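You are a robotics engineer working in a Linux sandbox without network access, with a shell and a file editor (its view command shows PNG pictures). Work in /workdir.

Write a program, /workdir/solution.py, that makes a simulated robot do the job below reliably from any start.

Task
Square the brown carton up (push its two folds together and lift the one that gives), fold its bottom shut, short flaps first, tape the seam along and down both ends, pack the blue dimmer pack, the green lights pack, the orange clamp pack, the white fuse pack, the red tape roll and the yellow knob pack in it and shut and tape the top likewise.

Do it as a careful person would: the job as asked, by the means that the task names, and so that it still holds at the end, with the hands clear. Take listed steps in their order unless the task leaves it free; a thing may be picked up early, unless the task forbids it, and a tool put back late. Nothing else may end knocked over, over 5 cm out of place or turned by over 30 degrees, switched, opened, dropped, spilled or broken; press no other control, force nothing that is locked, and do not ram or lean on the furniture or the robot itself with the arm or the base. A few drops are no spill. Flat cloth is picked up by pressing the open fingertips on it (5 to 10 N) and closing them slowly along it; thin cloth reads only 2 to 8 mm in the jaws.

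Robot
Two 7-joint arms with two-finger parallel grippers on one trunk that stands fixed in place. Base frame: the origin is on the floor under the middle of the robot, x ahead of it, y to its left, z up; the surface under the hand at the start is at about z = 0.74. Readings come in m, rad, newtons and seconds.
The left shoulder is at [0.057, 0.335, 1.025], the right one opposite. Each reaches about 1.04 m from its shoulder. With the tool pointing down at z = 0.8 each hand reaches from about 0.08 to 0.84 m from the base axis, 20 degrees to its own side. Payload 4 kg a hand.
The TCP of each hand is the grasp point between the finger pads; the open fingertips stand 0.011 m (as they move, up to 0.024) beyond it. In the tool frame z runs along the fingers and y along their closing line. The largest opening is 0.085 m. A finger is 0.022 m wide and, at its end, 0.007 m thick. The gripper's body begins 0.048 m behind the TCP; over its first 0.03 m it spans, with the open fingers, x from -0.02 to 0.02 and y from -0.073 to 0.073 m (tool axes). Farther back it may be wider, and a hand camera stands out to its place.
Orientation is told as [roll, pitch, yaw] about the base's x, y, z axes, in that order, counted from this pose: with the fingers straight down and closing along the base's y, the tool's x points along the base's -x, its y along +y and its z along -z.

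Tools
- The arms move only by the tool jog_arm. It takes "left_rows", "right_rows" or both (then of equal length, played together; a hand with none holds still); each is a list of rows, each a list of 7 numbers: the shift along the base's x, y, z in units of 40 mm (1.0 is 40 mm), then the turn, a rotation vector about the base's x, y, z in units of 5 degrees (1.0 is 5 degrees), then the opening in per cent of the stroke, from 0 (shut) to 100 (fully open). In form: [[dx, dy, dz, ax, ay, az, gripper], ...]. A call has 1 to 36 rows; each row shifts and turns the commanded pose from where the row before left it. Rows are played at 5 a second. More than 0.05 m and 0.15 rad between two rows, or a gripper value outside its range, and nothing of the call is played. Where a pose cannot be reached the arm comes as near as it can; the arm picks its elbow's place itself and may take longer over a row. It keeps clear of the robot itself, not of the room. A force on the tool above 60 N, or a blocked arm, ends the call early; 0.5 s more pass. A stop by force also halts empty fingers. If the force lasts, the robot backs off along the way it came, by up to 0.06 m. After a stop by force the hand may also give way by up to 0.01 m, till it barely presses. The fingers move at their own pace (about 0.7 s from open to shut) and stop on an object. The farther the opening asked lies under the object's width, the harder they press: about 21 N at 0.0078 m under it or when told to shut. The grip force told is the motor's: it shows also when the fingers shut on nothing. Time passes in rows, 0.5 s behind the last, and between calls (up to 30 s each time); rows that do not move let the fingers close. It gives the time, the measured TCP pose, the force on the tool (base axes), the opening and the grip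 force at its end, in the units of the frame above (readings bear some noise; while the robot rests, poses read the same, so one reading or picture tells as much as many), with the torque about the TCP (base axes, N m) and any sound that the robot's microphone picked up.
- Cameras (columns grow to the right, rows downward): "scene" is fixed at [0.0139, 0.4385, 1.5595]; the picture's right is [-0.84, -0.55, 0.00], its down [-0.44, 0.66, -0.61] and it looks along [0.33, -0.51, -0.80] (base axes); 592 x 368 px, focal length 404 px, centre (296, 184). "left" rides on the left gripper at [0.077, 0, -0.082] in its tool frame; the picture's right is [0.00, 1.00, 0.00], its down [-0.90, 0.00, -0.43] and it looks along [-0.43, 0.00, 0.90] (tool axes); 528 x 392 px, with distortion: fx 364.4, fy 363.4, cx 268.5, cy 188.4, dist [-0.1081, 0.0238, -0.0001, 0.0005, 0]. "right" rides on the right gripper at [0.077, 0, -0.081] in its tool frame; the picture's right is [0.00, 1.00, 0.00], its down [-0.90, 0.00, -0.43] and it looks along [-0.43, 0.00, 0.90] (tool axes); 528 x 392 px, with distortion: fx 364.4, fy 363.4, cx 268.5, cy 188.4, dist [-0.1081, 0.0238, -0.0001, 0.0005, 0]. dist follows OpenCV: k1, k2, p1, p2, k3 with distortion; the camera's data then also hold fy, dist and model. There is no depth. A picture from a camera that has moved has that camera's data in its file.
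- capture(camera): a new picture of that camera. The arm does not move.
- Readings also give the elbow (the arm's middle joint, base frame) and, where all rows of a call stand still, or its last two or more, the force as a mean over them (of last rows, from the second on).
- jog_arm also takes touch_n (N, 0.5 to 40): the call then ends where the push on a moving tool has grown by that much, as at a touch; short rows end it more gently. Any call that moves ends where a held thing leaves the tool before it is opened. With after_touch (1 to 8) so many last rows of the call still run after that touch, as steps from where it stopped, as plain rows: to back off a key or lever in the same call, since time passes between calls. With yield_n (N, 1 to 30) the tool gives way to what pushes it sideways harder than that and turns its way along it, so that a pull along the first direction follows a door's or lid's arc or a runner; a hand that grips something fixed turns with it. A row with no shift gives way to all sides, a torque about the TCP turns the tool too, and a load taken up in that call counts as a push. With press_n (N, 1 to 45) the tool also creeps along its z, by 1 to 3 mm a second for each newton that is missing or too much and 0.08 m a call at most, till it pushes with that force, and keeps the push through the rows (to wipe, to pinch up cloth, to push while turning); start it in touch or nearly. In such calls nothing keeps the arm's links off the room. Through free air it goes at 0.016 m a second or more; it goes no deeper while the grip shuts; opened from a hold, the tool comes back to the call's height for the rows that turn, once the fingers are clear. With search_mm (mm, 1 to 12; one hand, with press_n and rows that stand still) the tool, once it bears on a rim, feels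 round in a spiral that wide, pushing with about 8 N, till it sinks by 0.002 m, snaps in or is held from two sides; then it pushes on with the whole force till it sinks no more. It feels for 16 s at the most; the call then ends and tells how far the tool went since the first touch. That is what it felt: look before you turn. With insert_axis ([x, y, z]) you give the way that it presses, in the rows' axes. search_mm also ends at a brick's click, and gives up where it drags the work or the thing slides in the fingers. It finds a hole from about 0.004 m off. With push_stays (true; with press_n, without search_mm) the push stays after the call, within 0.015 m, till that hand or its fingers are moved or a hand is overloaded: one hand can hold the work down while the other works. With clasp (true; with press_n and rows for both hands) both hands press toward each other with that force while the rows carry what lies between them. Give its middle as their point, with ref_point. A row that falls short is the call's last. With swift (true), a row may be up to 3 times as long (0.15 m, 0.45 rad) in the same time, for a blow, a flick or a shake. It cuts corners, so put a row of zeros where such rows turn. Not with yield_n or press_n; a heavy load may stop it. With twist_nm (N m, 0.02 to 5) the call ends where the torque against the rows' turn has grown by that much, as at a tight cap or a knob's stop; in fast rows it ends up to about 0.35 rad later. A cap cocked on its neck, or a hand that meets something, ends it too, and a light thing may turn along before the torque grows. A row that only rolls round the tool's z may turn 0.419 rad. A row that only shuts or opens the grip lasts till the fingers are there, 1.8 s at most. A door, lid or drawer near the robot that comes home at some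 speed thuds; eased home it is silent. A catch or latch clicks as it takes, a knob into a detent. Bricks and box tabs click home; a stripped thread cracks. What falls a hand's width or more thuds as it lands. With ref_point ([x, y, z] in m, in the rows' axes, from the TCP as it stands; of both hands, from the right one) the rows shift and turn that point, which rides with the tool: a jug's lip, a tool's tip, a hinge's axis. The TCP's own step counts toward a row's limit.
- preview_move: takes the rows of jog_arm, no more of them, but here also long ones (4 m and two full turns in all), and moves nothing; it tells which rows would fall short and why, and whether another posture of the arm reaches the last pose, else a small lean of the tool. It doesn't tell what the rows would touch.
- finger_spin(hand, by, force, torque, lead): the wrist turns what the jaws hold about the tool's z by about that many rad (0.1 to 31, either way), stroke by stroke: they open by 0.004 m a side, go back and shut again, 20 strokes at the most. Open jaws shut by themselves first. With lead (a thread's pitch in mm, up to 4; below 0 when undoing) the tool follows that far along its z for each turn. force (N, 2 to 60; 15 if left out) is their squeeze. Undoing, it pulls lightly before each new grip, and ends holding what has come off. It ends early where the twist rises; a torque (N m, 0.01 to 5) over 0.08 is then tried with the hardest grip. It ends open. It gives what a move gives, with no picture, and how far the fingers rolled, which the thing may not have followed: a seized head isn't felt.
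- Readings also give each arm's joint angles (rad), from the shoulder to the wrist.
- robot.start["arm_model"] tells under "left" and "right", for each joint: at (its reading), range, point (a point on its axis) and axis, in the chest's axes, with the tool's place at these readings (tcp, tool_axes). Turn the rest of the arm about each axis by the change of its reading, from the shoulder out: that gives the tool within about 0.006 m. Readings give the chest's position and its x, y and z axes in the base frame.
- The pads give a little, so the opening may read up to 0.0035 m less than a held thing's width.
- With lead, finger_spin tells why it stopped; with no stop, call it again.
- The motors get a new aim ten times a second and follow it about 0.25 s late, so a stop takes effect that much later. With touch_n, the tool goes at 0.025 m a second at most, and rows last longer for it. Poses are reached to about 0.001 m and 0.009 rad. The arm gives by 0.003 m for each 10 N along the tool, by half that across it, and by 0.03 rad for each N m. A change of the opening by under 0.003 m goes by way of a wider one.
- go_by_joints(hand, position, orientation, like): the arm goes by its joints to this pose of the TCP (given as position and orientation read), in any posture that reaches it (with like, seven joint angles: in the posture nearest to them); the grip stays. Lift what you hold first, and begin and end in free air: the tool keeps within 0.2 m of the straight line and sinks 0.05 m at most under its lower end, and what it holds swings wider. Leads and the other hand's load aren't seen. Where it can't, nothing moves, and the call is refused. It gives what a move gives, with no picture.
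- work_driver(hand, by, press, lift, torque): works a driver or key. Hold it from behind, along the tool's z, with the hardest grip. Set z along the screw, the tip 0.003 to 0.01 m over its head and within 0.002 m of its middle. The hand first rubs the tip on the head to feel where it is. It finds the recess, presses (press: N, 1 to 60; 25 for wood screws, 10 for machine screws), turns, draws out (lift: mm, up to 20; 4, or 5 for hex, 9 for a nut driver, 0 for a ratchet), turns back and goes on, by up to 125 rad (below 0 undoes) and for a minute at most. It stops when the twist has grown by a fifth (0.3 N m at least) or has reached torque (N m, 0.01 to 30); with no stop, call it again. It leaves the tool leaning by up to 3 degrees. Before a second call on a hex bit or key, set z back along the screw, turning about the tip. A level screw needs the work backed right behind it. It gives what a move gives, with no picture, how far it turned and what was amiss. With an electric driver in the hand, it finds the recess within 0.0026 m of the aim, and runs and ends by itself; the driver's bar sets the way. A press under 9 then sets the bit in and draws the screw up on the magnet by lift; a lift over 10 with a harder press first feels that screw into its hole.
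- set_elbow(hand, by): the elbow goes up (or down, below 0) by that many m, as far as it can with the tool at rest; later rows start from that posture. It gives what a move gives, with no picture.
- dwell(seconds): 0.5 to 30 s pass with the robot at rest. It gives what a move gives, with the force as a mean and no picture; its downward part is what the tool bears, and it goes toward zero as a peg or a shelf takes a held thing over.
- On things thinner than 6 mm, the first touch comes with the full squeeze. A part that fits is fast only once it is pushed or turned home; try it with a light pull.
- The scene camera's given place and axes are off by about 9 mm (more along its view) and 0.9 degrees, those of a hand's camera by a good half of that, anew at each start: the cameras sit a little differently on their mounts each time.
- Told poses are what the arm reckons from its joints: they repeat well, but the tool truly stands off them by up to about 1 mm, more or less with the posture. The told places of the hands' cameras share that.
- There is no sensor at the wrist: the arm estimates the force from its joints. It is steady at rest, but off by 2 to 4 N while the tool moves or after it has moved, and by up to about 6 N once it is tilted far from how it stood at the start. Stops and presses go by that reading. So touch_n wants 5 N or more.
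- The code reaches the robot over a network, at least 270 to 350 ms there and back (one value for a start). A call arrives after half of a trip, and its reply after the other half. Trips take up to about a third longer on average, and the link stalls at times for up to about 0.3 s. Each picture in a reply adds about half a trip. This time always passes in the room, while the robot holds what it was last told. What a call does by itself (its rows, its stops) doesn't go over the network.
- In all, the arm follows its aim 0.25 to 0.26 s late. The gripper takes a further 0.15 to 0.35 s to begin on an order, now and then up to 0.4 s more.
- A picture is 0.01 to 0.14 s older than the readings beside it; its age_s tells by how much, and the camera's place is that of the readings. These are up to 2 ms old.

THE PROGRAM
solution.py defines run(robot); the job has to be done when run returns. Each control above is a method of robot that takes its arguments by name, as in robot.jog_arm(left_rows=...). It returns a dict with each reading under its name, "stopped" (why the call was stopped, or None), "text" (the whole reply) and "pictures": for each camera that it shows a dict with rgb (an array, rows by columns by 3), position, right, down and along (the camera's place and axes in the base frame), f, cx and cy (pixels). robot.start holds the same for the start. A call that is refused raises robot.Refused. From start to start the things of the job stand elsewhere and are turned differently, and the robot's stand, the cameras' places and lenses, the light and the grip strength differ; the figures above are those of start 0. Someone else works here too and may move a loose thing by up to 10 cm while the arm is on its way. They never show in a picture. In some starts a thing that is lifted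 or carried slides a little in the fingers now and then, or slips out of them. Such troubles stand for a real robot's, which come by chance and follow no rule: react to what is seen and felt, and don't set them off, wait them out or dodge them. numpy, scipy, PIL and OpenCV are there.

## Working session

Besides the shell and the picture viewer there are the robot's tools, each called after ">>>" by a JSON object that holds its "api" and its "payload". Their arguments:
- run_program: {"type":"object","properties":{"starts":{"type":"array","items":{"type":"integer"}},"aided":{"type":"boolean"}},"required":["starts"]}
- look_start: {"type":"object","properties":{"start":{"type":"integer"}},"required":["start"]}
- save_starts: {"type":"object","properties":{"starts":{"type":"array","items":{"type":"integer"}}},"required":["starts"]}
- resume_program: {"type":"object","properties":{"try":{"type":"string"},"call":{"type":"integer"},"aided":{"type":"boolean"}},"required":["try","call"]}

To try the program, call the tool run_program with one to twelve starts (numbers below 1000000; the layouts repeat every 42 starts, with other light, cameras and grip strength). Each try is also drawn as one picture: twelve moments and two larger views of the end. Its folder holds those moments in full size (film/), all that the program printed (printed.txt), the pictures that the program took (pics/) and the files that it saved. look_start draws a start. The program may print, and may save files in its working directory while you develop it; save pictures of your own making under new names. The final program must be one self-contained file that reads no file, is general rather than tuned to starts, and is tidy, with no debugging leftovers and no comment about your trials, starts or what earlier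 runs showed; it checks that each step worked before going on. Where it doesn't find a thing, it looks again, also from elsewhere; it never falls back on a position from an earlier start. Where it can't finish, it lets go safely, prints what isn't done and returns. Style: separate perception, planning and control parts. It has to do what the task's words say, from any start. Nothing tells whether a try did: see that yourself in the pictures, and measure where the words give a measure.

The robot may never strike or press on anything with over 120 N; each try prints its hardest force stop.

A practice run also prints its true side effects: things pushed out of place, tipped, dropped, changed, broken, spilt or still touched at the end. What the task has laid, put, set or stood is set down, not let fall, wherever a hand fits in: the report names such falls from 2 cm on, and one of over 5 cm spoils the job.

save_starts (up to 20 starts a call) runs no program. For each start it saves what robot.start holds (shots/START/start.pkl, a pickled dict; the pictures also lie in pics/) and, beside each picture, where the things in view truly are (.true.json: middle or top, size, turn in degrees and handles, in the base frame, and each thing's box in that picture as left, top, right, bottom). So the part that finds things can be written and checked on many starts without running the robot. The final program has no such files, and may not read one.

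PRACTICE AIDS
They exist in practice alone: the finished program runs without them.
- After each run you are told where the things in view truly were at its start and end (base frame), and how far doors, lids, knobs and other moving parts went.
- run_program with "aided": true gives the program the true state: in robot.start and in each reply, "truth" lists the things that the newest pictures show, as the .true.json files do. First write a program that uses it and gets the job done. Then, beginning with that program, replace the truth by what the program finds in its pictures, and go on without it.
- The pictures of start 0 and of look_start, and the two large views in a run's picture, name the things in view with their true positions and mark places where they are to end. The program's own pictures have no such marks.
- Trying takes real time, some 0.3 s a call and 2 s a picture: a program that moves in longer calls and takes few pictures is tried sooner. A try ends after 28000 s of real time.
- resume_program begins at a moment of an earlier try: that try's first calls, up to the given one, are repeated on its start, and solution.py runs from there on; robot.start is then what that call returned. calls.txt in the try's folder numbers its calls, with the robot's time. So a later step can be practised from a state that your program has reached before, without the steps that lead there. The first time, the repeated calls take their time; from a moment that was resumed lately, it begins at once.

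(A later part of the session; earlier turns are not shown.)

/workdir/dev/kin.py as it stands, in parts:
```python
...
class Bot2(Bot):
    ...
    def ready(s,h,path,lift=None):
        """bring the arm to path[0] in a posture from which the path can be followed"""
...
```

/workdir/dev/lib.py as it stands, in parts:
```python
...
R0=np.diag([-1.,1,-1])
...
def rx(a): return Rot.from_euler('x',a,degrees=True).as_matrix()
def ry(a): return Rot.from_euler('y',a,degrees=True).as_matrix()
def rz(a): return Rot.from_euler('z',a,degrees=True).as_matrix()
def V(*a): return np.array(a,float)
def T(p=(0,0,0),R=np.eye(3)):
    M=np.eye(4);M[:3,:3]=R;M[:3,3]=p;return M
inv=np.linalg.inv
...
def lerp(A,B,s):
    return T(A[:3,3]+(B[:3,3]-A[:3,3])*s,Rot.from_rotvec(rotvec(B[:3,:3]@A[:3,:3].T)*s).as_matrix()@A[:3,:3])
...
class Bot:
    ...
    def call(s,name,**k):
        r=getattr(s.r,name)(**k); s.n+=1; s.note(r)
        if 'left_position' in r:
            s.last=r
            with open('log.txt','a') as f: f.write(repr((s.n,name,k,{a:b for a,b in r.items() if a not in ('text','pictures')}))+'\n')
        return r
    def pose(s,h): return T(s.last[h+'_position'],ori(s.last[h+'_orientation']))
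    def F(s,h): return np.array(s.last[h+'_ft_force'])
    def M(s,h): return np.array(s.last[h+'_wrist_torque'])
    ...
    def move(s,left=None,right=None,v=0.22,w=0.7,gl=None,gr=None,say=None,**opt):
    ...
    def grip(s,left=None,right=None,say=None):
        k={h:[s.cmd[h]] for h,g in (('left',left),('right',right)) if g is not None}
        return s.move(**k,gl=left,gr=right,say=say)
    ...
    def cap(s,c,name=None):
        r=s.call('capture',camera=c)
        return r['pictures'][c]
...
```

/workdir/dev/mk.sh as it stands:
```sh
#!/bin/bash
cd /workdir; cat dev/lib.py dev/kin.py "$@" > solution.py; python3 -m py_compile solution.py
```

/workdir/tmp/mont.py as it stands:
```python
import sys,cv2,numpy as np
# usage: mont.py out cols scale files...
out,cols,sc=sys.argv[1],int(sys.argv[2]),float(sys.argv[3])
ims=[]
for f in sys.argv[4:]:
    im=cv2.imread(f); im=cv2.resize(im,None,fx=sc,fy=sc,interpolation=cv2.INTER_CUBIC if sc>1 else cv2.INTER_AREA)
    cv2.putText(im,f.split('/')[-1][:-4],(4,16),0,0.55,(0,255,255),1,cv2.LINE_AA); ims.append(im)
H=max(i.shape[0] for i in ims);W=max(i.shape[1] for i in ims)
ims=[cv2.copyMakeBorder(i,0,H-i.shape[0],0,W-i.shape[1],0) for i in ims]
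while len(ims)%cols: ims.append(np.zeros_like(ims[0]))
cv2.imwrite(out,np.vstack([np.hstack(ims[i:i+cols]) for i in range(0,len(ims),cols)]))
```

View /workdir/tmp/b.png

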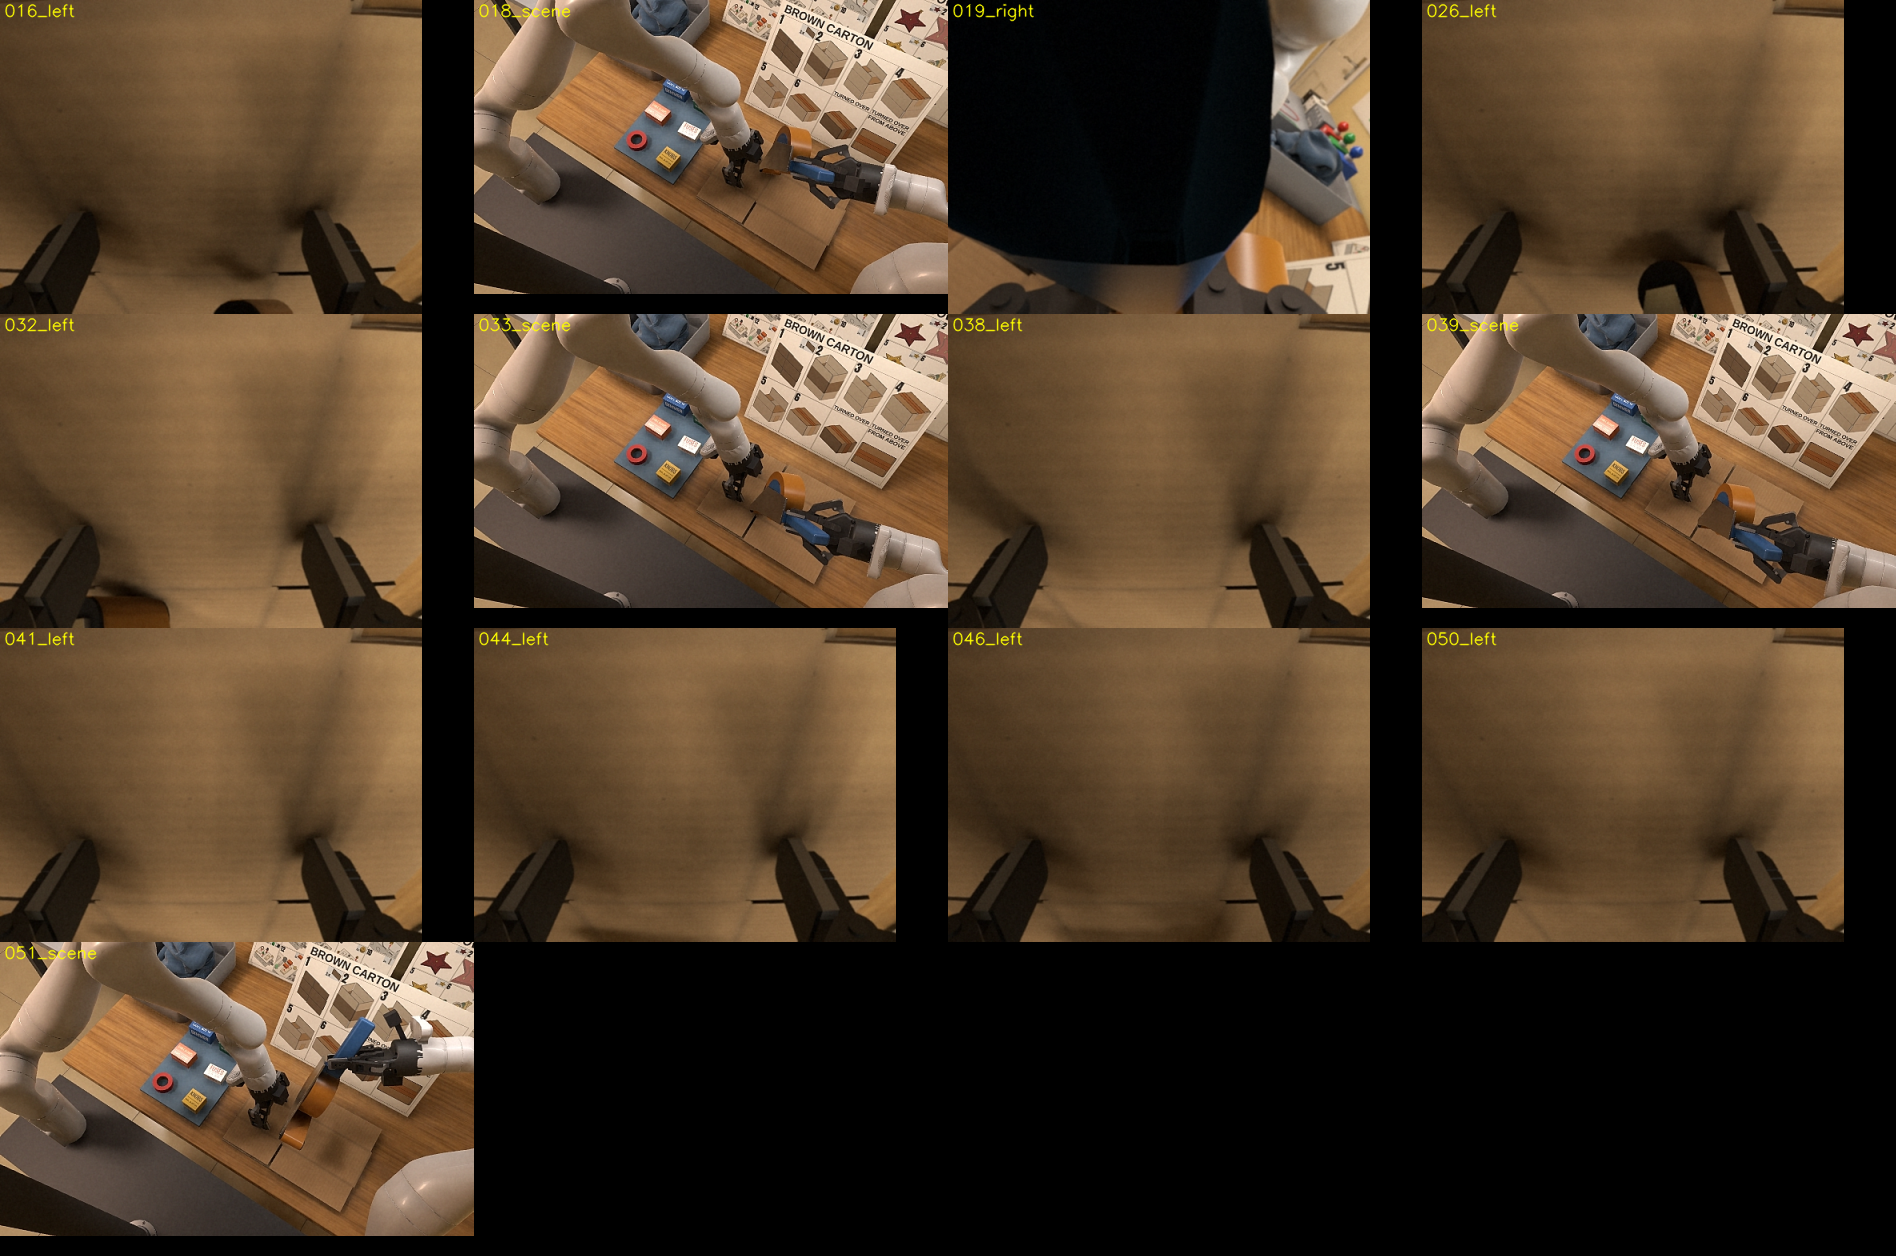

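View /workdir/runs/015_start19/film.png

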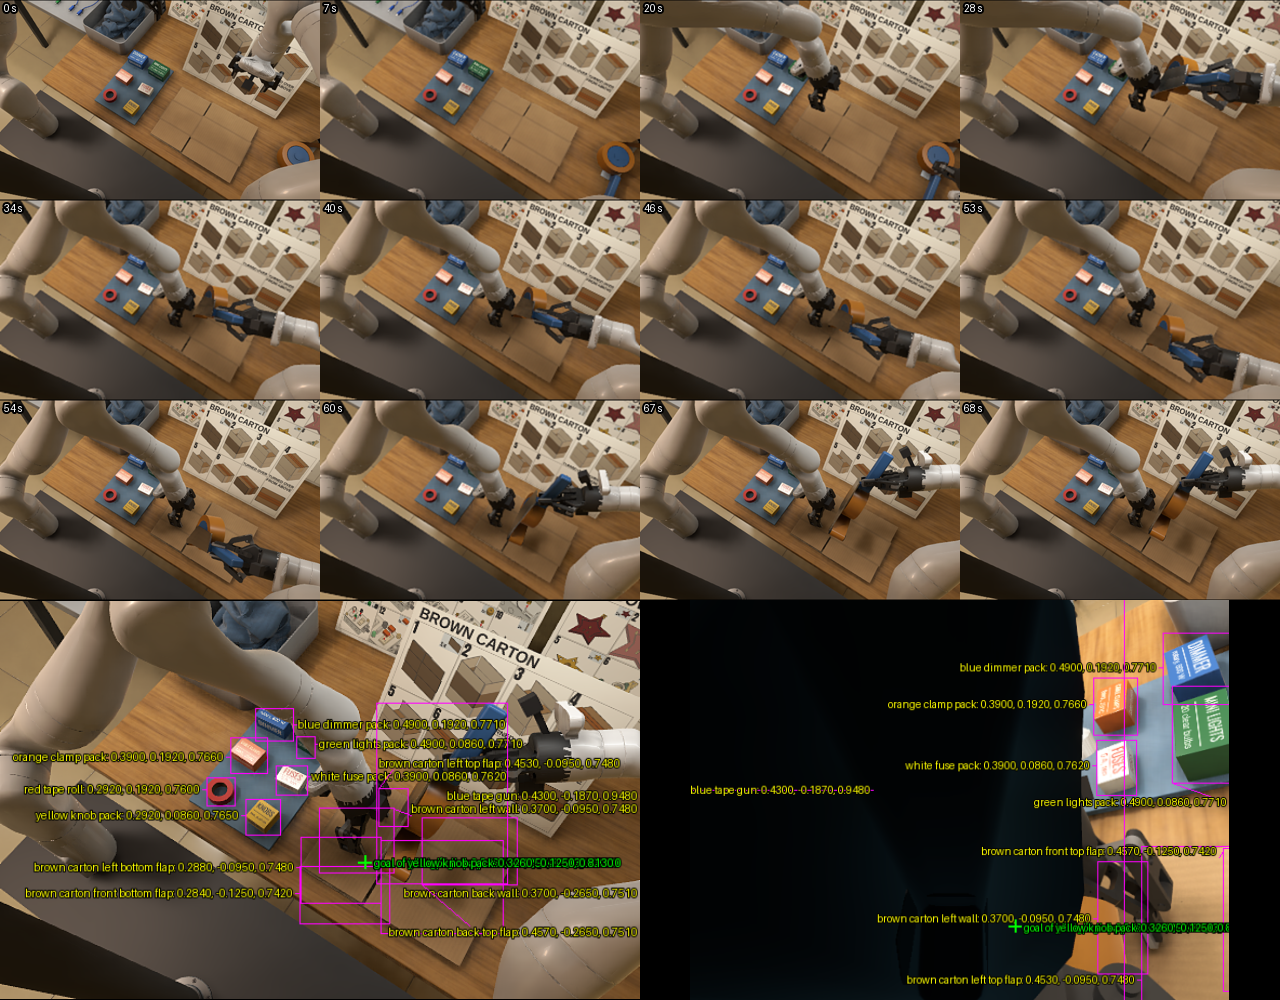

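```bash
cd /workdir; cut -c1-260 runs/006*/printed.txt | head -60; cat runs/015*/calls.txt | head -12
```

```text
[1] over right p [ 0.3557 -0.5415  0.8994] err [ 0.7  0.5 -0.6] [0. 0. 0.] F [-2.5  0.1 -1.4] M [-0.03 -0.26  0.04] w 0.0852 0.2
[3] down right p [ 0.355  -0.5431  0.7722] err [ 0.  -1.1  0.2] [0. 0. 0.] F [-3.  -0.4 -3.1] M [-0.05 -0.36  0.07] w 0.0511 0.0
[5] grip right p [ 0.355  -0.5428  0.7721] err [ 0.  -0.8  0.1] [0.  0.  0.1] F [-2.8  1.1 -1.4] M [-0.43 -0.5   0.06] w 0.0221 32.2
[6] lift right p [ 0.3549 -0.5426  0.7917] err [-0.1 -0.6 -0.3] [-0.2  0.6  0. ] F [-0.5  0.2 -4. ] M [-0.24  0.2   0.06] w 0.0221 33.2
{'name': 'blue tape gun', 'centre': [0.409, -0.525, 0.789], 'size': [0.307, 0.125, 0.058], 'yaw': 0.0, 'tilt': 0, 'foot_top_z': [0.759, 0.819], 'handles': [[0.316, -0.543, 0.789]]}
[8] lift right p [ 0.3549 -0.5416  0.9422] err [-0.1  0.4  0.2] [0.  0.2 0. ] F [ 0.1  0.9 -6.2] M [-0.19  0.42  0.11] w 0.0221 32.5
{'name': 'blue tape gun', 'centre': [0.41, -0.525, 0.939], 'size': [0.307, 0.125, 0.058], 'yaw': 0.0, 'tilt': 1, 'foot_top_z': [0.908, 0.97], 'handles': [[0.316, -0.543, 0.94]]}
t: 17.0
left_position: [0.5204, 0.156, 1.0357]
left_orientation: [0.0, 0.0, 0.0]
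left_ft_force: [1.7, -1.8, -1.6]
left_mean force: [2.11, -2.2, -1.46]
left_wrist_torque: [0.26, 0.2, -0.05]
left_width: 0.0852
left_grasp_force: 0.0
left_joint angles: [-0.051, 0.546, -0.719, 1.288, 0.354, 1.433, 2.499]
left_elbow: [0.275, 0.348, 1.386]
right_position: [0.3551, -0.5428, 0.9423]
right_orientation: [0.0, 0.002, 0.0]
right_ft_force: [0.2, 0.2, -5.5]
right_mean force: [-0.06, 0.49, -5.43]
right_wrist_torque: [-0.1, 0.33, 0.07]
right_width: 0.0221
right_grasp_force: 33.1
right_joint angles: [-1.529, 0.785, -1.532, 1.897, 0.819, 1.318, 2.89]
right_elbow: [0.061, -0.6229, 1.3269]
chest position: [0.0002, -0.0001, 1.0248]
chest axes: [[1.0, 0.0, -0.0001], [0.0, 1.0, 0.0001], [0.0001, -0.0001, 1.0]]
{'name': 'blue tape gun', 'centre': [0.41, -0.525, 0.938], 'size': [0.307, 0.125, 0.058], 'yaw': 0.0, 'tilt': 1, 'foot_top_z': [0.907, 0.97], 'handles': [[0.316, -0.543, 0.94]]}
  STOP stopped in row 4 (right hand): the arm was blocked (upper arm on something outside); the commanded pose is now the measured one
[12] rolled right p [ 0.3348 -0.4968  0.9637] err [0. 0. 0.] [0. 0. 0.] F [-1.3  1.  -6.3] M [-0.08  0.17  0.13] w 0.0221 32.9
  TEXT ['the right upper arm leant on something, up to 140 N', 'hardest press of base, trunk or arm so far: 139 N', 'stops so far: 1', 'stopped in row 4 (right hand): the arm was blocked (upper arm on something outside); the commanded pose is now the measured 
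{'name': 'blue tape gun', 'centre': [0.39, -0.48, 0.962], 'size': [0.307, 0.125, 0.058], 'yaw': -1.0, 'tilt': 17, 'foot_top_z': [0.908, 1.016], 'handles': [[0.296, -0.496, 0.963]]}
  STOP stopped in row 2 (right hand): the arm was blocked (upper arm on something outside); the commanded pose is now the measured one
[15] look left p [0.5195 0.156  1.0355] err [0. 0. 0.] [0. 0. 0.] F [ 2.4 -0.7 -1.9] M [ 0.2   0.32 -0.08] w 0.0852 0.1
[15] look right p [ 0.3285 -0.4999  0.9602] err [0. 0. 0.] [0. 0. 0.] F [-2.5  0.  -6.1] M [-0.13  0.09 -0.03] w 0.0221 33.0
  TEXT ['the right upper arm leant on something, up to 136 N', 'hardest press of base, trunk or arm so far: 139 N', 'stops so far: 2', 'stopped in row 2 (right hand): the arm was blocked (upper arm on something outside); the commanded pose is now the measured 
{'name': 'blue tape gun', 'centre': [0.389, -0.48, 0.962], 'size': [0.307, 0.125, 0.058], 'yaw': 0.0, 'tilt': 16, 'foot_top_z': [0.907, 1.017], 'handles': [[0.295, -0.496, 0.963]]}
1 3.5 s go_by_joints
2 6.9 s go_by_joints
3 10.2 s go_by_joints
4 13.4 s go_by_joints
5 16.6 s go_by_joints
6 19.8 s go_by_joints
7 21.9 s jog_arm
8 23.9 s jog_arm
9 28.3 s jog_arm
10 30.8 s jog_arm
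11 33.2 s jog_arm
12 33.5 s capture
```

```bash
cd /workdir; cat > dev/e5.py <<'E'
def main(robot):
    t={x['name']:x for x in robot.start['truth']}
    dy=round((t['carton leaflet']['centre'][1]+0.195)/0.05)*0.05
    b=Bot2(robot,0,dy)
    up=lambda M,z: T([0,0,z])@M
    b.ready('right',[T([0.38,-0.54+dy,0.98],R0),T([0.36,-0.54+dy,0.78],R0)])
    for tau,gx in ((0,-0.188),(12,-0.192)):
        b.cap('right'); g=b.truth['blue tape gun']; print(g)
        GT=T([gx,0.0335,0.002],ry(-tau)@R0)
        G0=T(g['centre'],rz(g['yaw']))@T([0.1415,-0.0505,0])
        psi=20; C=V(0.40,-0.22+dy,0.7525)
        def W(x,z,phi): return T(C+rz(psi)@V(x,0,z+0.012),rz(psi)@ry(phi)@rx(90))@GT
        def rep(t):
            G=b.pose('right')@inv(GT); g=b.truth['blue tape gun']
            c=(inv(G)@[*g['centre'],1])[:3]; h=(inv(G)@[*g['handles'][0],1])[:3]
            print(f'[{b.n}]',t,'F',b.F('right').round(1),'M',b.M('right').round(2),'w',b.last['right_width'],b.last['right_grasp_force'],'gun',c.round(3),h.round(3),'droop %.1f'%np.degrees((h[2]-c[2])/0.094))
        pick=G0@GT
        path=[up(pick,0.12),pick,up(pick,0.2),W(0.05,0.15,70),up(pick,0.2),pick]
        b.ready('right',path)
        b.move(right=pick,gr=55,v=0.1); b.cap('right'); b.grip(right=0);rep('grip')
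        b.move(right=up(pick,0.02),v=0.03);rep('lift slow')
        b.call('dwell',seconds=5);rep('dwell')
        b.move(right=up(pick,0.1),v=0.08);rep('lift .08')
        b.move(right=up(pick,0.2),v=0.22);rep('lift fast')
        b.move(right=up(pick,0.1),v=0.22);rep('down fast')
        b.move(right=up(pick,0.2),v=0.1);rep('up')
        A=b.cmd['right'];B=W(0.05,0.15,70)
        for s in (0.33,0.66,1): b.move(right=lerp(A,B,s),v=0.15,w=0.5);rep('turn')
        b.move(right=A);rep('back')
        b.move(right=up(pick,0.04),v=0.1);rep('low')
        b.move(right=pick,v=0.03);rep('down')
        b.grip(right=55); b.move(right=up(pick,0.2),gr=100)
E
dev/mk.sh dev/e5.py
```

```text
(no output)
```

>>> {"api": "run_program", "payload": {"starts": [19,0], "aided": true}}

```text
start 19: the program ran to its end; ended at 11 s after 4 calls; force stops 0; side effects: none; picture: runs/016_start19/film.png
truly, at the start (base frame, m): brown carton middle [0.37, -0.125, 0.742], turned -90.0 degrees; blue dimmer pack middle [0.49, 0.192, 0.771], turned -88.0 degrees; brown carton inside top [0.325, -0.125, 0.813], turned -90.0 degrees; green lights pack middle [0.49, 0.086, 0.771], turned -92.0 degrees; orange clamp pack middle [0.39, 0.192, 0.766], turned -93.0 degrees; white fuse pack middle [0.39, 0.086, 0.762], turned -86.0 degrees; red tape roll middle [0.292, 0.192, 0.76], turned -90.0 degrees; yellow knob pack middle [0.292, 0.086, 0.765], turned -94.0 degrees; carton leaflet middle [0.66, -0.195, 0.873], turned -90.0 degrees; brown carton back top flap middle [0.456, -0.265, 0.751], turned to 0.0 degrees (shut 90.0, open 0.0); brown carton back wall middle [0.37, -0.265, 0.751], turned to 178.0 degrees (shut 90.0, open 0.0); brown carton front top flap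 middle [0.456, -0.125, 0.742], turned to 0.0 degrees (shut 90.0, open 0.0); brown carton left top flap middle [0.452, -0.095, 0.748], turned to 0.0 degrees (shut 90.0, open 0.0); brown carton left wall middle [0.37, -0.095, 0.748], turned to 2.0 degrees (shut 90.0, open 0.0); goods board middle [0.39, 0.14, 0.745], turned -90.0 degrees; brown carton back bottom flap middle [0.284, -0.265, 0.751], turned to 0.0 degrees (shut 90.0, open 0.0)
truly, at the end (base frame, m): brown carton middle [0.37, -0.125, 0.742], turned -90.0 degrees; blue dimmer pack middle [0.49, 0.192, 0.771], turned -88.0 degrees; brown carton inside top [0.325, -0.125, 0.813], turned -90.0 degrees; green lights pack middle [0.49, 0.086, 0.771], turned -92.0 degrees; orange clamp pack middle [0.39, 0.192, 0.766], turned -93.0 degrees; white fuse pack middle [0.39, 0.086, 0.762], turned -86.0 degrees; red tape roll middle [0.292, 0.192, 0.76], turned -90.0 degrees; yellow knob pack middle [0.292, 0.086, 0.765], turned -94.0 degrees; blue tape gun middle [0.41, -0.525, 0.769], turned 0.0 degrees; goods board middle [0.39, 0.14, 0.745], turned -90.0 degrees; brown carton right wall middle [0.37, -0.295, 0.744], turned to 2.0 degrees (shut 90.0, open 0.0); brown carton right top flap middle [0.452, -0.295, 0.744], turned to -0.0 degrees (shut 90.0, open 0.0); brown carton right bottom flap middle [0.288, -0.295, 0.744], turned to -0.0 degrees (shut 90.0, open 0.0); brown carton back wall middle [0.37, -0.265, 0.751], turned to 178.0 degrees (shut 90.0, open 0.0); blue t-shirt middle [0.653, 0.383, 0.788], its own corners (two of the hem, then the upper outer ends) [[0.644, 0.477, 0.748], [0.672, 0.373, 0.746], [0.523, 0.463, 0.756], [0.712, 0.452, 0.745]], the middle of its top edge [0.62, 0.272, 0.748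], 12% lying open; grey laundry basket middle [0.63, 0.375, 0.785], turned 180.0 degrees
truly, parts that move: brown carton back top flap turns from 90 (shut) to 0 (open) degrees: 0 at the start, 0 to 0 on the way, 0 at the end; brown carton back wall turns from 90 (shut) to 0 (open) degrees: 178 at the start, 178 to 178 on the way, 178 at the end; brown carton front top flap turns from 90 (shut) to 0 (open) degrees: 0 at the start, 0 to 0 on the way, 0 at the end; brown carton left top flap turns from 90 (shut) to 0 (open) degrees: 0 at the start, 0 to 0 on the way, 0 at the end; brown carton left wall turns from 90 (shut) to 0 (open) degrees: 2 at the start, 2 to 2 on the way, 2 at the end; brown carton back bottom flap turns from 90 (shut) to 0 (open) degrees: 0 at the start, 0 to 0 on the way, 0 at the end; brown carton right wall turns from 90 (shut) to 0 (open) degrees: 2 at the start, 2 to 2 on the way, 2 at the end; brown carton right top flap turns from 90 (shut) to 0 (open) degrees: -0 at the start, -0 to -0 on the way, -0 at the end

start 0: the program ran to its end; ended at 11 s after 4 calls; force stops 0; side effects: none; picture: runs/016_start0/film.png
truly, at the start (base frame, m): brown carton middle [0.379, -0.084, 0.742], turned -75.0 degrees; blue dimmer pack middle [0.465, 0.235, 0.771], turned -89.0 degrees; brown carton inside top [0.336, -0.095, 0.814], turned -75.0 degrees; green lights pack middle [0.464, 0.129, 0.771], turned -93.0 degrees; orange clamp pack middle [0.365, 0.237, 0.766], turned -94.0 degrees; white fuse pack middle [0.364, 0.131, 0.762], turned -87.0 degrees; red tape roll middle [0.267, 0.238, 0.76], turned -91.0 degrees; yellow knob pack middle [0.266, 0.132, 0.765], turned -95.0 degrees; carton leaflet middle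 [0.656, -0.15, 0.873], turned -91.0 degrees; brown carton back top flap middle [0.499, -0.196, 0.751], turned to -0.1 degrees (shut 90.0, open 0.0); brown carton back wall middle [0.416, -0.219, 0.751], turned to 178.0 degrees (shut 90.0, open 0.0); goods board middle [0.365, 0.185, 0.745], turned -91.0 degrees; brown carton front top flap middle [0.463, -0.061, 0.742], turned to 0.0 degrees (shut 90.0, open 0.0); brown carton back bottom flap middle [0.333, -0.241, 0.751], turned to 0.0 degrees (shut 90.0, open 0.0); brown carton left top flap middle [0.451, -0.033, 0.748], turned to 0.0 degrees (shut 90.0, open 0.0); brown carton left wall middle [0.371, -0.055, 0.748], turned to 2.0 degrees (shut 90.0, open 0.0)
truly, at the end (base frame, m): brown carton middle [0.379, -0.084, 0.742], turned -75.0 degrees; blue dimmer pack middle [0.465, 0.235, 0.771], turned -89.0 degrees; brown carton inside top [0.336, -0.095, 0.814], turned -75.0 degrees; green lights pack middle [0.464, 0.129, 0.771], turned -93.0 degrees; orange clamp pack middle [0.365, 0.237, 0.766], turned -94.0 degrees; white fuse pack middle [0.364, 0.131, 0.762], turned -87.0 degrees; red tape roll middle [0.267, 0.238, 0.76], turned -91.0 degrees; yellow knob pack middle [0.266, 0.132, 0.765], turned -95.0 degrees; blue tape gun middle [0.411, -0.476, 0.769], turned 11.0 degrees; brown carton right bottom flap middle [0.344, -0.269, 0.744], turned to -0.0 degrees (shut 90.0, open 0.0); goods board middle [0.365, 0.185, 0.745], turned -91.0 degrees; brown carton right wall middle [0.424, -0.248, 0.744], turned to 2.0 degrees (shut 90.0, open 0.0); brown carton back bottom flap middle [0.333, -0.241, 0.751], turned to 0.0 degrees (shut 90.0, open 0.0); brown carton back wall middle [0.416, -0.219, 0.751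], turned to 178.0 degrees (shut 90.0, open 0.0); brown carton right top flap middle [0.503, -0.226, 0.744], turned to -0.0 degrees (shut 90.0, open 0.0); brown carton back top flap middle [0.499, -0.196, 0.751], turned to -0.1 degrees (shut 90.0, open 0.0)
truly, parts that move: brown carton back top flap turns from 90 (shut) to 0 (open) degrees: -0.1 at the start, -0.1 to -0.1 on the way, -0.1 at the end; brown carton back wall turns from 90 (shut) to 0 (open) degrees: 178 at the start, 178 to 178 on the way, 178 at the end; brown carton front top flap turns from 90 (shut) to 0 (open) degrees: 0 at the start, 0 to 0 on the way, 0 at the end; brown carton back bottom flap turns from 90 (shut) to 0 (open) degrees: 0 at the start, 0 to 0 on the way, 0 at the end; brown carton left top flap turns from 90 (shut) to 0 (open) degrees: 0 at the start, 0 to 0 on the way, 0 at the end; brown carton left wall turns from 90 (shut) to 0 (open) degrees: 2 at the start, 2 to 2 on the way, 2 at the end; brown carton right bottom flap turns from 90 (shut) to 0 (open) degrees: -0 at the start, -0 to -0 on the way, -0 at the end; brown carton right wall turns from 90 (shut) to 0 (open) degrees: 2 at the start, 2 to 2 on the way, 2 at the end
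```

```bash
cd /workdir; for d in $(ls -d runs/* | tail -2); do echo $d; cut -c1-200 $d/out.txt; done
```

```text
runs/016_start0
posture right [ 0.51  0.37  1.29  1.9   2.75 -1.17  0.93] cost 1.4 clear 0.120 margin 0.30 jump 0.11 transit 0.125 sink 0.002 (direct 104.5)
{'name': 'blue tape gun', 'centre': [0.411, -0.476, 0.769], 'size': [0.307, 0.125, 0.058], 'yaw': 11.0, 'tilt': 0, 'foot_top_z': [0.74, 0.798], 'handles': [[0.322, -0.51, 0.769]]}
posture right [-0.25  0.32  0.33  2.05  3.   -0.79  0.86] cost 103.4 clear 0.113 margin -0.06 jump 0.14 transit 0.119 sink 0.000 (direct 106.5)
Traceback (most recent call last):
  File "solution.py", line 95, in run
    try: main(robot)
         ~~~~^^^^^^^
  File "solution.py", line 222, in main
    b.ready('right',path)
    ~~~~~~~^^^^^^^^^^^^^^
  File "solution.py", line 194, in ready
    if c[i]>100: raise RuntimeError('no posture')
                 ^^^^^^^^^^^^^^^^^^^^^^^^^^^^^^^^
RuntimeError: no posture
runs/016_start19
posture right [ 0.28  0.41  1.19  1.82  2.73 -1.19  1.04] cost 1.3 clear 0.119 margin 0.32 jump 0.09 transit 0.126 sink 0.006 (direct 105.1)
{'name': 'blue tape gun', 'centre': [0.41, -0.525, 0.769], 'size': [0.307, 0.125, 0.058], 'yaw': 0.0, 'tilt': 0, 'foot_top_z': [0.74, 0.798], 'handles': [[0.316, -0.542, 0.769]]}
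posture right [-0.31  0.36  0.39  2.    2.95 -0.81  0.81] cost 104.1 clear 0.111 margin -0.15 jump 0.15 transit 0.125 sink 0.000 (direct 106.8)
Traceback (most recent call last):
  File "solution.py", line 95, in run
    try: main(robot)
         ~~~~^^^^^^^
  File "solution.py", line 222, in main
    b.ready('right',path)
    ~~~~~~~^^^^^^^^^^^^^^
  File "solution.py", line 194, in ready
    if c[i]>100: raise RuntimeError('no posture')
                 ^^^^^^^^^^^^^^^^^^^^^^^^^^^^^^^^
RuntimeError: no posture
```

```bash
cd /workdir; sed -i 's/ry(-tau)@R0)/ry(-tau)@rz(180)@R0)/; s/^    b.ready(.right.,\[T(\[0.38,-0.54+dy,0.98\],R0).*/    b.ready("right",[T([0.42,-0.54+dy,0.98],rz(180)@R0),T([0.36,-0.54+dy,0.78],rz(180)@R0)])/' dev/e5.py; sed -i "s/b.grip(right=0);rep('grip')/b.grip(right=0);rep('grip');b.cap('right')/; s/b.move(right=A);rep('back')/b.cap('right');b.move(right=A);rep('back')/" dev/e5.py; dev/mk.sh dev/e5.py
```

```text
(no output)
```

>>> {"api": "run_program", "payload": {"starts": [19,0], "aided": true}}

```text
start 19: the program ran to its end; ended at 91 s after 45 calls; force stops 0; side effects: none; picture: runs/017_start19/film.png
truly, at the start (base frame, m): brown carton middle [0.37, -0.125, 0.742], turned -90.0 degrees; blue dimmer pack middle [0.49, 0.192, 0.771], turned -88.0 degrees; brown carton inside top [0.325, -0.125, 0.813], turned -90.0 degrees; green lights pack middle [0.49, 0.086, 0.771], turned -92.0 degrees; orange clamp pack middle [0.39, 0.192, 0.766], turned -93.0 degrees; white fuse pack middle [0.39, 0.086, 0.762], turned -86.0 degrees; red tape roll middle [0.292, 0.192, 0.76], turned -90.0 degrees; yellow knob pack middle [0.292, 0.086, 0.765], turned -94.0 degrees; carton leaflet middle [0.66, -0.195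, 0.873], turned -90.0 degrees; brown carton back top flap middle [0.456, -0.265, 0.751], turned to 0.0 degrees (shut 90.0, open 0.0); brown carton back wall middle [0.37, -0.265, 0.751], turned to 178.0 degrees (shut 90.0, open 0.0); brown carton front top flap middle [0.456, -0.125, 0.742], turned to 0.0 degrees (shut 90.0, open 0.0); brown carton left top flap middle [0.452, -0.095, 0.748], turned to 0.0 degrees (shut 90.0, open 0.0); brown carton left wall middle [0.37, -0.095, 0.748], turned to 2.0 degrees (shut 90.0, open 0.0); goods board middle [0.39, 0.14, 0.745], turned -90.0 degrees; brown carton back bottom flap middle [0.284, -0.265, 0.751], turned to 0.0 degrees (shut 90.0, open 0.0)
truly, at the end (base frame, m): brown carton middle [0.37, -0.125, 0.742], turned -90.0 degrees; blue dimmer pack middle [0.49, 0.192, 0.771], turned -88.0 degrees; brown carton inside top [0.325, -0.125, 0.813], turned -90.0 degrees; green lights pack middle [0.49, 0.086, 0.771], turned -92.0 degrees; orange clamp pack middle [0.39, 0.192, 0.766], turned -93.0 degrees; white fuse pack middle [0.39, 0.086, 0.762], turned -86.0 degrees; red tape roll middle [0.292, 0.192, 0.76], turned -90.0 degrees; yellow knob pack middle [0.292, 0.086, 0.765], turned -94.0 degrees; blue tape gun middle [0.411, -0.525, 0.769], turned 0.0 degrees; goods board middle [0.39, 0.14, 0.745], turned -90.0 degrees; brown carton right wall middle [0.37, -0.295, 0.744], turned to 2.0 degrees (shut 90.0, open 0.0); brown carton right bottom flap middle [0.288, -0.295, 0.744], turned to -0.0 degrees (shut 90.0, open 0.0); brown carton right top flap middle [0.452, -0.295, 0.744], turned to -0.0 degrees (shut 90.0, open 0.0); brown carton back wall middle [0.37, -0.265, 0.751], turned to 178.0 degrees (shut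 90.0, open 0.0); blue t-shirt middle [0.653, 0.383, 0.788], its own corners (two of the hem, then the upper outer ends) [[0.644, 0.477, 0.748], [0.672, 0.373, 0.746], [0.523, 0.463, 0.756], [0.712, 0.452, 0.745]], the middle of its top edge [0.62, 0.272, 0.748], 12% lying open; brown carton back bottom flap middle [0.284, -0.265, 0.751], turned to 0.0 degrees (shut 90.0, open 0.0)
truly, parts that move: brown carton back top flap turns from 90 (shut) to 0 (open) degrees: 0 at the start, 0 to 0 on the way, 0 at the end; brown carton back wall turns from 90 (shut) to 0 (open) degrees: 178 at the start, 178 to 178 on the way, 178 at the end; brown carton front top flap turns from 90 (shut) to 0 (open) degrees: 0 at the start, 0 to 0 on the way, 0 at the end; brown carton left top flap turns from 90 (shut) to 0 (open) degrees: 0 at the start, 0 to 0 on the way, 0 at the end; brown carton left wall turns from 90 (shut) to 0 (open) degrees: 2 at the start, 2 to 2 on the way, 2 at the end; brown carton back bottom flap turns from 90 (shut) to 0 (open) degrees: 0 at the start, 0 to 0 on the way, 0 at the end; brown carton right top flap turns from 90 (shut) to 0 (open) degrees: -0 at the start, -0 to -0 on the way, -0 at the end; brown carton right wall turns from 90 (shut) to 0 (open) degrees: 2 at the start, 2 to 2 on the way, 2 at the end

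start 0: the program ran to its end; ended at 89 s after 43 calls; force stops 0; side effects: none; picture: runs/017_start0/film.png
truly, at the start (base frame, m): brown carton middle [0.379, -0.084, 0.742], turned -75.0 degrees; blue dimmer pack middle [0.465, 0.235, 0.771], turned -89.0 degrees; brown carton inside top [0.336, -0.095, 0.814], turned -75.0 degrees; green lights pack middle [0.464, 0.129, 0.771], turned -93.0 degrees; orange clamp pack middle [0.365, 0.237, 0.766], turned -94.0 degrees; white fuse pack middle [0.364, 0.131, 0.762], turned -87.0 degrees; red tape roll middle [0.267, 0.238, 0.76], turned -91.0 degrees; yellow knob pack middle [0.266, 0.132, 0.765], turned -95.0 degrees; carton leaflet middle [0.656, -0.15, 0.873], turned -91.0 degrees; brown carton back top flap middle [0.499, -0.196, 0.751], turned to -0.1 degrees (shut 90.0, open 0.0); brown carton back wall middle [0.416, -0.219, 0.751], turned to 178.0 degrees (shut 90.0, open 0.0); goods board middle [0.365, 0.185, 0.745], turned -91.0 degrees; brown carton front top flap middle [0.463, -0.061, 0.742], turned to 0.0 degrees (shut 90.0, open 0.0); brown carton back bottom flap middle [0.333, -0.241, 0.751], turned to 0.0 degrees (shut 90.0, open 0.0); brown carton left top flap middle [0.451, -0.033, 0.748], turned to 0.0 degrees (shut 90.0, open 0.0); brown carton left wall middle [0.371, -0.055, 0.748], turned to 2.0 degrees (shut 90.0, open 0.0)
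truly, at the end (base frame, m): brown carton middle [0.379, -0.084, 0.742], turned -75.0 degrees; blue dimmer pack middle [0.465, 0.235, 0.771], turned -89.0 degrees; brown carton inside top [0.336, -0.095, 0.814], turned -75.0 degrees; green lights pack middle [0.464, 0.129, 0.771], turned -93.0 degrees; orange clamp pack middle [0.365, 0.237, 0.766], turned -94.0 degrees; white fuse pack middle [0.364, 0.131, 0.762], turned -87.0 degrees; red tape roll middle [0.267, 0.238, 0.76], turned -91.0 degrees; yellow knob pack middle [0.266, 0.132, 0.765], turned -95.0 degrees; blue tape gun middle [0.413, -0.477, 0.769], turned 11.0 degrees; brown carton right bottom flap middle [0.344, -0.269, 0.744], turned to -0.0 degrees (shut 90.0, open 0.0); goods board middle [0.365, 0.185, 0.745], turned -91.0 degrees; brown carton back bottom flap middle [0.333, -0.241, 0.751], turned to 0.0 degrees (shut 90.0, open 0.0); brown carton right wall middle [0.424, -0.248, 0.744], turned to 2.0 degrees (shut 90.0, open 0.0); brown carton back wall middle [0.416, -0.219, 0.751], turned to 178.0 degrees (shut 90.0, open 0.0); brown carton back top flap middle [0.499, -0.196, 0.751], turned to -0.1 degrees (shut 90.0, open 0.0); brown carton left top flap middle [0.451, -0.033, 0.748], turned to 0.0 degrees (shut 90.0, open 0.0)
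truly, parts that move: brown carton back top flap turns from 90 (shut) to 0 (open) degrees: -0.1 at the start, -0.1 to -0.1 on the way, -0.1 at the end; brown carton back wall turns from 90 (shut) to 0 (open) degrees: 178 at the start, 178 to 178 on the way, 178 at the end; brown carton front top flap turns from 90 (shut) to 0 (open) degrees: 0 at the start, 0 to 0 on the way, 0 at the end; brown carton back bottom flap turns from 90 (shut) to 0 (open) degrees: 0 at the start, 0 to 0 on the way, 0 at the end; brown carton left top flap turns from 90 (shut) to 0 (open) degrees: 0 at the start, 0 to 0 on the way, 0 at the end; brown carton left wall turns from 90 (shut) to 0 (open) degrees: 2 at the start, 2 to 2 on the way, 2 at the end; brown carton right bottom flap turns from 90 (shut) to 0 (open) degrees: -0 at the start, -0 to -0 on the way, -0 at the end; brown carton right wall turns from 90 (shut) to 0 (open) degrees: 2 at the start, 2 to 2 on the way, 2 at the end
```

```bash
cd /workdir; for d in $(ls -d runs/* | tail -2); do echo $d; cut -c1-200 $d/out.txt; done
```

```text
runs/017_start0
{'name': 'blue tape gun', 'centre': [0.411, -0.476, 0.769], 'size': [0.307, 0.125, 0.058], 'yaw': 11.0, 'tilt': 0, 'foot_top_z': [0.74, 0.798], 'handles': [[0.322, -0.51, 0.769]]}
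posture right [-0.97  0.39 -0.6   2.03  0.3   0.81  0.39] cost 0.6 clear 0.087 margin 0.25 jump 0.13 transit 0.121 sink 0.000 (direct 1.3)
[6] grip F [ 0.7  0.5 -0.5] M [-0.07  0.12 -0.09] w 0.0221 20.6 gun [-0.141  0.051 -0.   ] [-0.235  0.034  0.   ] droop 0.1
[8] lift slow F [-0.4  1.7 -3.3] M [-0.25  0.01  0.03] w 0.0221 20.7 gun [-0.14   0.051 -0.004] [-0.233  0.034  0.006] droop 6.2
[9] dwell F [ 1.2 -0.1 -3. ] M [-0.14  0.22 -0.1 ] w 0.0221 21.1 gun [-0.139  0.051 -0.004] [-0.232  0.033  0.006] droop 6.1
[10] lift .08 F [ 0.3  1.  -3.2] M [-0.23  0.17 -0.12] w 0.0221 20.7 gun [-0.137  0.052 -0.024] [-0.214  0.033  0.028] droop 31.6
[11] lift fast F [ 0.1 -0.2 -4.9] M [0.01 0.4  0.02] w 0.0221 21.0 gun [-0.138  0.051 -0.024] [-0.215  0.034  0.028] droop 31.9
[12] down fast F [-1.1  0.5 -3.6] M [-0.04  0.14  0.11] w 0.0221 20.4 gun [-0.137  0.051 -0.024] [-0.214  0.033  0.028] droop 31.8
[13] up F [ 0.4  0.6 -5. ] M [-0.14  0.56 -0.03] w 0.0221 21.3 gun [-0.137  0.052 -0.024] [-0.215  0.033  0.029] droop 32.2
[14] turn F [ 0.7 -0.1 -6. ] M [ 0.01  0.33 -0.01] w 0.0221 21.0 gun [-0.137  0.051 -0.024] [-0.214  0.034  0.028] droop 31.9
[15] turn F [ 1.1  1.  -3. ] M [-0.29  0.15  0.27] w 0.0221 20.4 gun [-0.137  0.051 -0.024] [-0.215  0.033  0.028] droop 31.5
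[16] turn F [ 0.6  0.2 -4.1] M [-0.19 -0.1   0.09] w 0.0221 20.6 gun [-0.137  0.051 -0.025] [-0.215  0.034  0.028] droop 32.3
[18] back F [ 1.4  0.3 -3.2] M [-0.14  0.55  0.05] w 0.0221 20.5 gun [-0.136  0.051 -0.024] [-0.214  0.034  0.028] droop 31.7
[19] low F [ 0.2  0.6 -2.5] M [-0.21  0.11  0.24] w 0.0221 21.1 gun [-0.137  0.052 -0.009] [-0.229  0.034  0.012] droop 13.3
[20] down F [-1.4  0.4 -0.7] M [-0.07 -0.17  0.13] w 0.0221 21.2 gun [-0.142  0.051 -0.   ] [-0.235  0.034  0.001] droop 0.5
{'name': 'blue tape gun', 'centre': [0.411, -0.476, 0.769], 'size': [0.307, 0.125, 0.058], 'yaw': 11.0, 'tilt': 0, 'foot_top_z': [0.74, 0.798], 'handles': [[0.323, -0.511, 0.769]]}
[27] grip F [-0.7  0.8  0.1] M [-0.2  -0.15  0.04] w 0.0221 21.2 gun [-0.142  0.051 -0.   ] [-0.235  0.033 -0.   ] droop 0.2
[29] lift slow F [ 0.4  0.5 -3.5] M [-0.1   0.23  0.01] w 0.0221 20.7 gun [-0.139  0.051 -0.004] [-0.232  0.034  0.006] droop 6.0
[30] dwell F [ 1.2  1.2 -3.6] M [-0.32  0.24  0.01] w 0.0221 20.6 gun [-0.14   0.051 -0.005] [-0.233  0.034  0.006] droop 6.8
[31] lift .08 F [-0.6  0.6 -5.5] M [-0.16  0.3   0.06] w 0.0221 21.2 gun [-0.138  0.051 -0.018] [-0.223  0.033  0.022] droop 24.7
[32] lift fast F [ 0.4  0.8 -4.5] M [-0.21  0.29  0.14] w 0.0221 21.0 gun [-0.138  0.051 -0.019] [-0.223  0.033  0.022] droop 25.0
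[33] down fast F [ 0.3  0.1 -3.9] M [-0.15  0.42  0.15] w 0.0221 20.5 gun [-0.138  0.051 -0.018] [-0.223  0.033  0.022] droop 24.4
[34] up F [-0.8  0.  -6.5] M [-0.12  0.15  0.  ] w 0.0221 20.6 gun [-0.138  0.051 -0.019] [-0.222  0.033  0.022] droop 24.5
[35] turn F [-0.4 -1.7 -4. ] M [ 0.02  0.28 -0.02] w 0.0221 20.4 gun [-0.138  0.051 -0.018] [-0.223  0.034  0.022] droop 24.2
[36] turn F [ 0.1 -0.7 -4.9] M [-0.15  0.19 -0.05] w 0.0221 21.0 gun [-0.138  0.051 -0.018] [-0.222  0.034  0.022] droop 24.7
[37] turn F [-0.6  0.6 -4. ] M [-0.41 -0.13 -0.02] w 0.0221 21.0 gun [-0.138  0.051 -0.019] [-0.222  0.033  0.021] droop 24.2
[39] back F [-1.1  1.9 -3.4] M [-0.4   0.32  0.12] w 0.0221 20.6 gun [-0.138  0.05  -0.018] [-0.222  0.034  0.022] droop 24.5
[40] low F [-0.9  1.7 -3.1] M [-0.32 -0.1   0.15] w 0.0221 20.7 gun [-0.138  0.051 -0.01 ] [-0.229  0.034  0.012] droop 13.3
[41] down F [0.8 0.7 0.2] M [0.03 0.02 0.13] w 0.0221 21.1 gun [-0.141  0.051 -0.001] [-0.235  0.034 -0.001] droop 0.1
runs/017_start19
posture right [-0.64  0.33 -0.14  1.69  0.05  1.13  0.48] cost 0.7 clear 0.123 margin 0.42 jump 0.10 transit 0.126 sink 0.003 (direct 230.6)
{'name': 'blue tape gun', 'centre': [0.41, -0.525, 0.769], 'size': [0.307, 0.125, 0.058], 'yaw': 0.0, 'tilt': 0, 'foot_top_z': [0.74, 0.798], 'handles': [[0.316, -0.542, 0.769]]}
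posture right [-1.22  0.49 -0.83  1.97  0.47  0.88  0.13] cost 0.9 clear 0.079 margin 0.24 jump 0.14 transit 0.126 sink 0.000 (direct 2.0)
[8] grip F [-1.9 -0.9 -1.4] M [ 0.03 -0.42  0.09] w 0.0221 33.1 gun [-0.143  0.05  -0.   ] [-0.236  0.033 -0.   ] droop -0.0
[10] lift slow F [-2.3 -0.9 -3.3] M [ 0.   -0.15 -0.07] w 0.0221 33.1 gun [-0.14   0.051 -0.005] [-0.233  0.034  0.005] droop 6.2
[11] dwell F [-1.9 -0.3 -3.5] M [-0.09 -0.15  0.07] w 0.0221 32.6 gun [-0.14   0.051 -0.005] [-0.233  0.033  0.006] droop 6.7
[12] lift .08 F [ 0.6 -0.6 -5. ] M [-0.04  0.15 -0.03] w 0.0221 32.6 gun [-0.138  0.051 -0.024] [-0.216  0.033  0.027] droop 31.5
[13] lift fast F [-1.4  0.9 -5.4] M [-0.23  0.15  0.02] w 0.0221 32.5 gun [-0.138  0.051 -0.025] [-0.216  0.033  0.028] droop 32.0
[14] down fast F [-1.6  0.7 -4.7] M [-0.3   0.03 -0.02] w 0.0221 32.9 gun [-0.138  0.051 -0.024] [-0.216  0.034  0.028] droop 31.6
[15] up F [-1.4  0.7 -3.5] M [-0.28  0.17  0.04] w 0.0221 32.8 gun [-0.139  0.051 -0.024] [-0.216  0.033  0.028] droop 31.4
[16] turn F [-1.3 -1.5 -4.9] M [-0.01  0.06 -0.05] w 0.0221 32.9 gun [-0.138  0.051 -0.024] [-0.215  0.034  0.028] droop 31.7
[17] turn F [-3.5 -1.9 -4.5] M [-0.05  0.02 -0.27] w 0.0221 33.0 gun [-0.138  0.051 -0.025] [-0.215  0.034  0.028] droop 32.0
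[18] turn F [-1.7 -0.1 -5.1] M [-0.38  0.06  0.05] w 0.0221 32.1 gun [-0.138  0.051 -0.025] [-0.215  0.033  0.028] droop 32.2
[20] back F [-0.9  1.9 -4.3] M [-0.57  0.26 -0.04] w 0.0221 32.9 gun [-0.138  0.051 -0.025] [-0.215  0.033  0.028] droop 32.2
[21] low F [ 0.8 -0.9 -1.9] M [-0.13  0.16  0.06] w 0.0221 32.8 gun [-0.138  0.051 -0.01 ] [-0.23   0.034  0.012] droop 13.3
[22] down F [-2.8  0.  -0.3] M [-0.33 -0.41 -0.06] w 0.0221 32.9 gun [-0.142  0.051 -0.001] [-0.235  0.033  0.   ] droop 0.6
{'name': 'blue tape gun', 'centre': [0.41, -0.525, 0.769], 'size': [0.307, 0.125, 0.058], 'yaw': 0.0, 'tilt': 0, 'foot_top_z': [0.74, 0.798], 'handles': [[0.316, -0.543, 0.769]]}
[29] grip F [-0.9  0.3 -0.9] M [-0.24  0.    0.09] w 0.0221 33.6 gun [-0.141  0.051 -0.001] [-0.235  0.033 -0.001] droop 0.1
[31] lift slow F [-0.1  0.1 -5.2] M [-0.24  0.17  0.07] w 0.0221 32.1 gun [-0.14   0.051 -0.005] [-0.233  0.034  0.005] droop 6.5
[32] dwell F [-1.3  0.7 -5.8] M [-0.29  0.02  0.05] w 0.0221 32.8 gun [-0.14   0.051 -0.006] [-0.233  0.033  0.005] droop 6.5
[33] lift .08 F [-0.7 -0.5 -4.6] M [-0.09  0.33  0.09] w 0.0221 33.0 gun [-0.138  0.052 -0.018] [-0.223  0.034  0.022] droop 24.3
[34] lift fast F [ 0.1  1.4 -5.5] M [-0.48  0.33  0.08] w 0.0221 32.5 gun [-0.138  0.051 -0.018] [-0.223  0.033  0.021] droop 23.7
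[35] down fast F [-1.5  1.9 -4.8] M [-0.34  0.19  0.06] w 0.0221 32.7 gun [-0.138  0.051 -0.018] [-0.222  0.033  0.021] droop 24.2
[36] up F [ 0.4  2.5 -6.7] M [-0.54  0.39 -0.08] w 0.0221 32.3 gun [-0.138  0.051 -0.018] [-0.223  0.033  0.021] droop 24.2
[37] turn F [-1.3  2.7 -4.5] M [-0.52  0.11  0.06] w 0.0221 32.9 gun [-0.138  0.051 -0.018] [-0.222  0.033  0.022] droop 24.4
[38] turn F [-2.7  0.3 -5.3] M [-0.1   0.02 -0.06] w 0.0221 32.9 gun [-0.138  0.051 -0.018] [-0.222  0.034  0.022] droop 24.2
[39] turn F [-0.4 -0.7 -5. ] M [-0.24  0.24  0.17] w 0.0221 33.0 gun [-0.138  0.051 -0.018] [-0.222  0.033  0.021] droop 23.9
[41] back F [-0.9  0.8 -5.7] M [-0.39  0.18  0.11] w 0.0221 32.4 gun [-0.138  0.051 -0.018] [-0.222  0.034  0.021] droop 23.9
[42] low F [-2.4  0.7 -3.2] M [-0.45 -0.3   0.01] w 0.0221 32.4 gun [-0.139  0.051 -0.009] [-0.229  0.034  0.012] droop 12.8
[43] down F [ 1.   0.  -1.9] M [-0.16  0.08  0.05] w 0.0221 32.8 gun [-0.141  0.051 -0.001] [-0.235  0.033 -0.001] droop -0.1
```

```bash
cd /workdir; python3 tmp/mont.py tmp/b.png 4 0.9 $(ls runs/017_start19/pics/*_right.png | grep -v /000)
```

```text
(no output)
```

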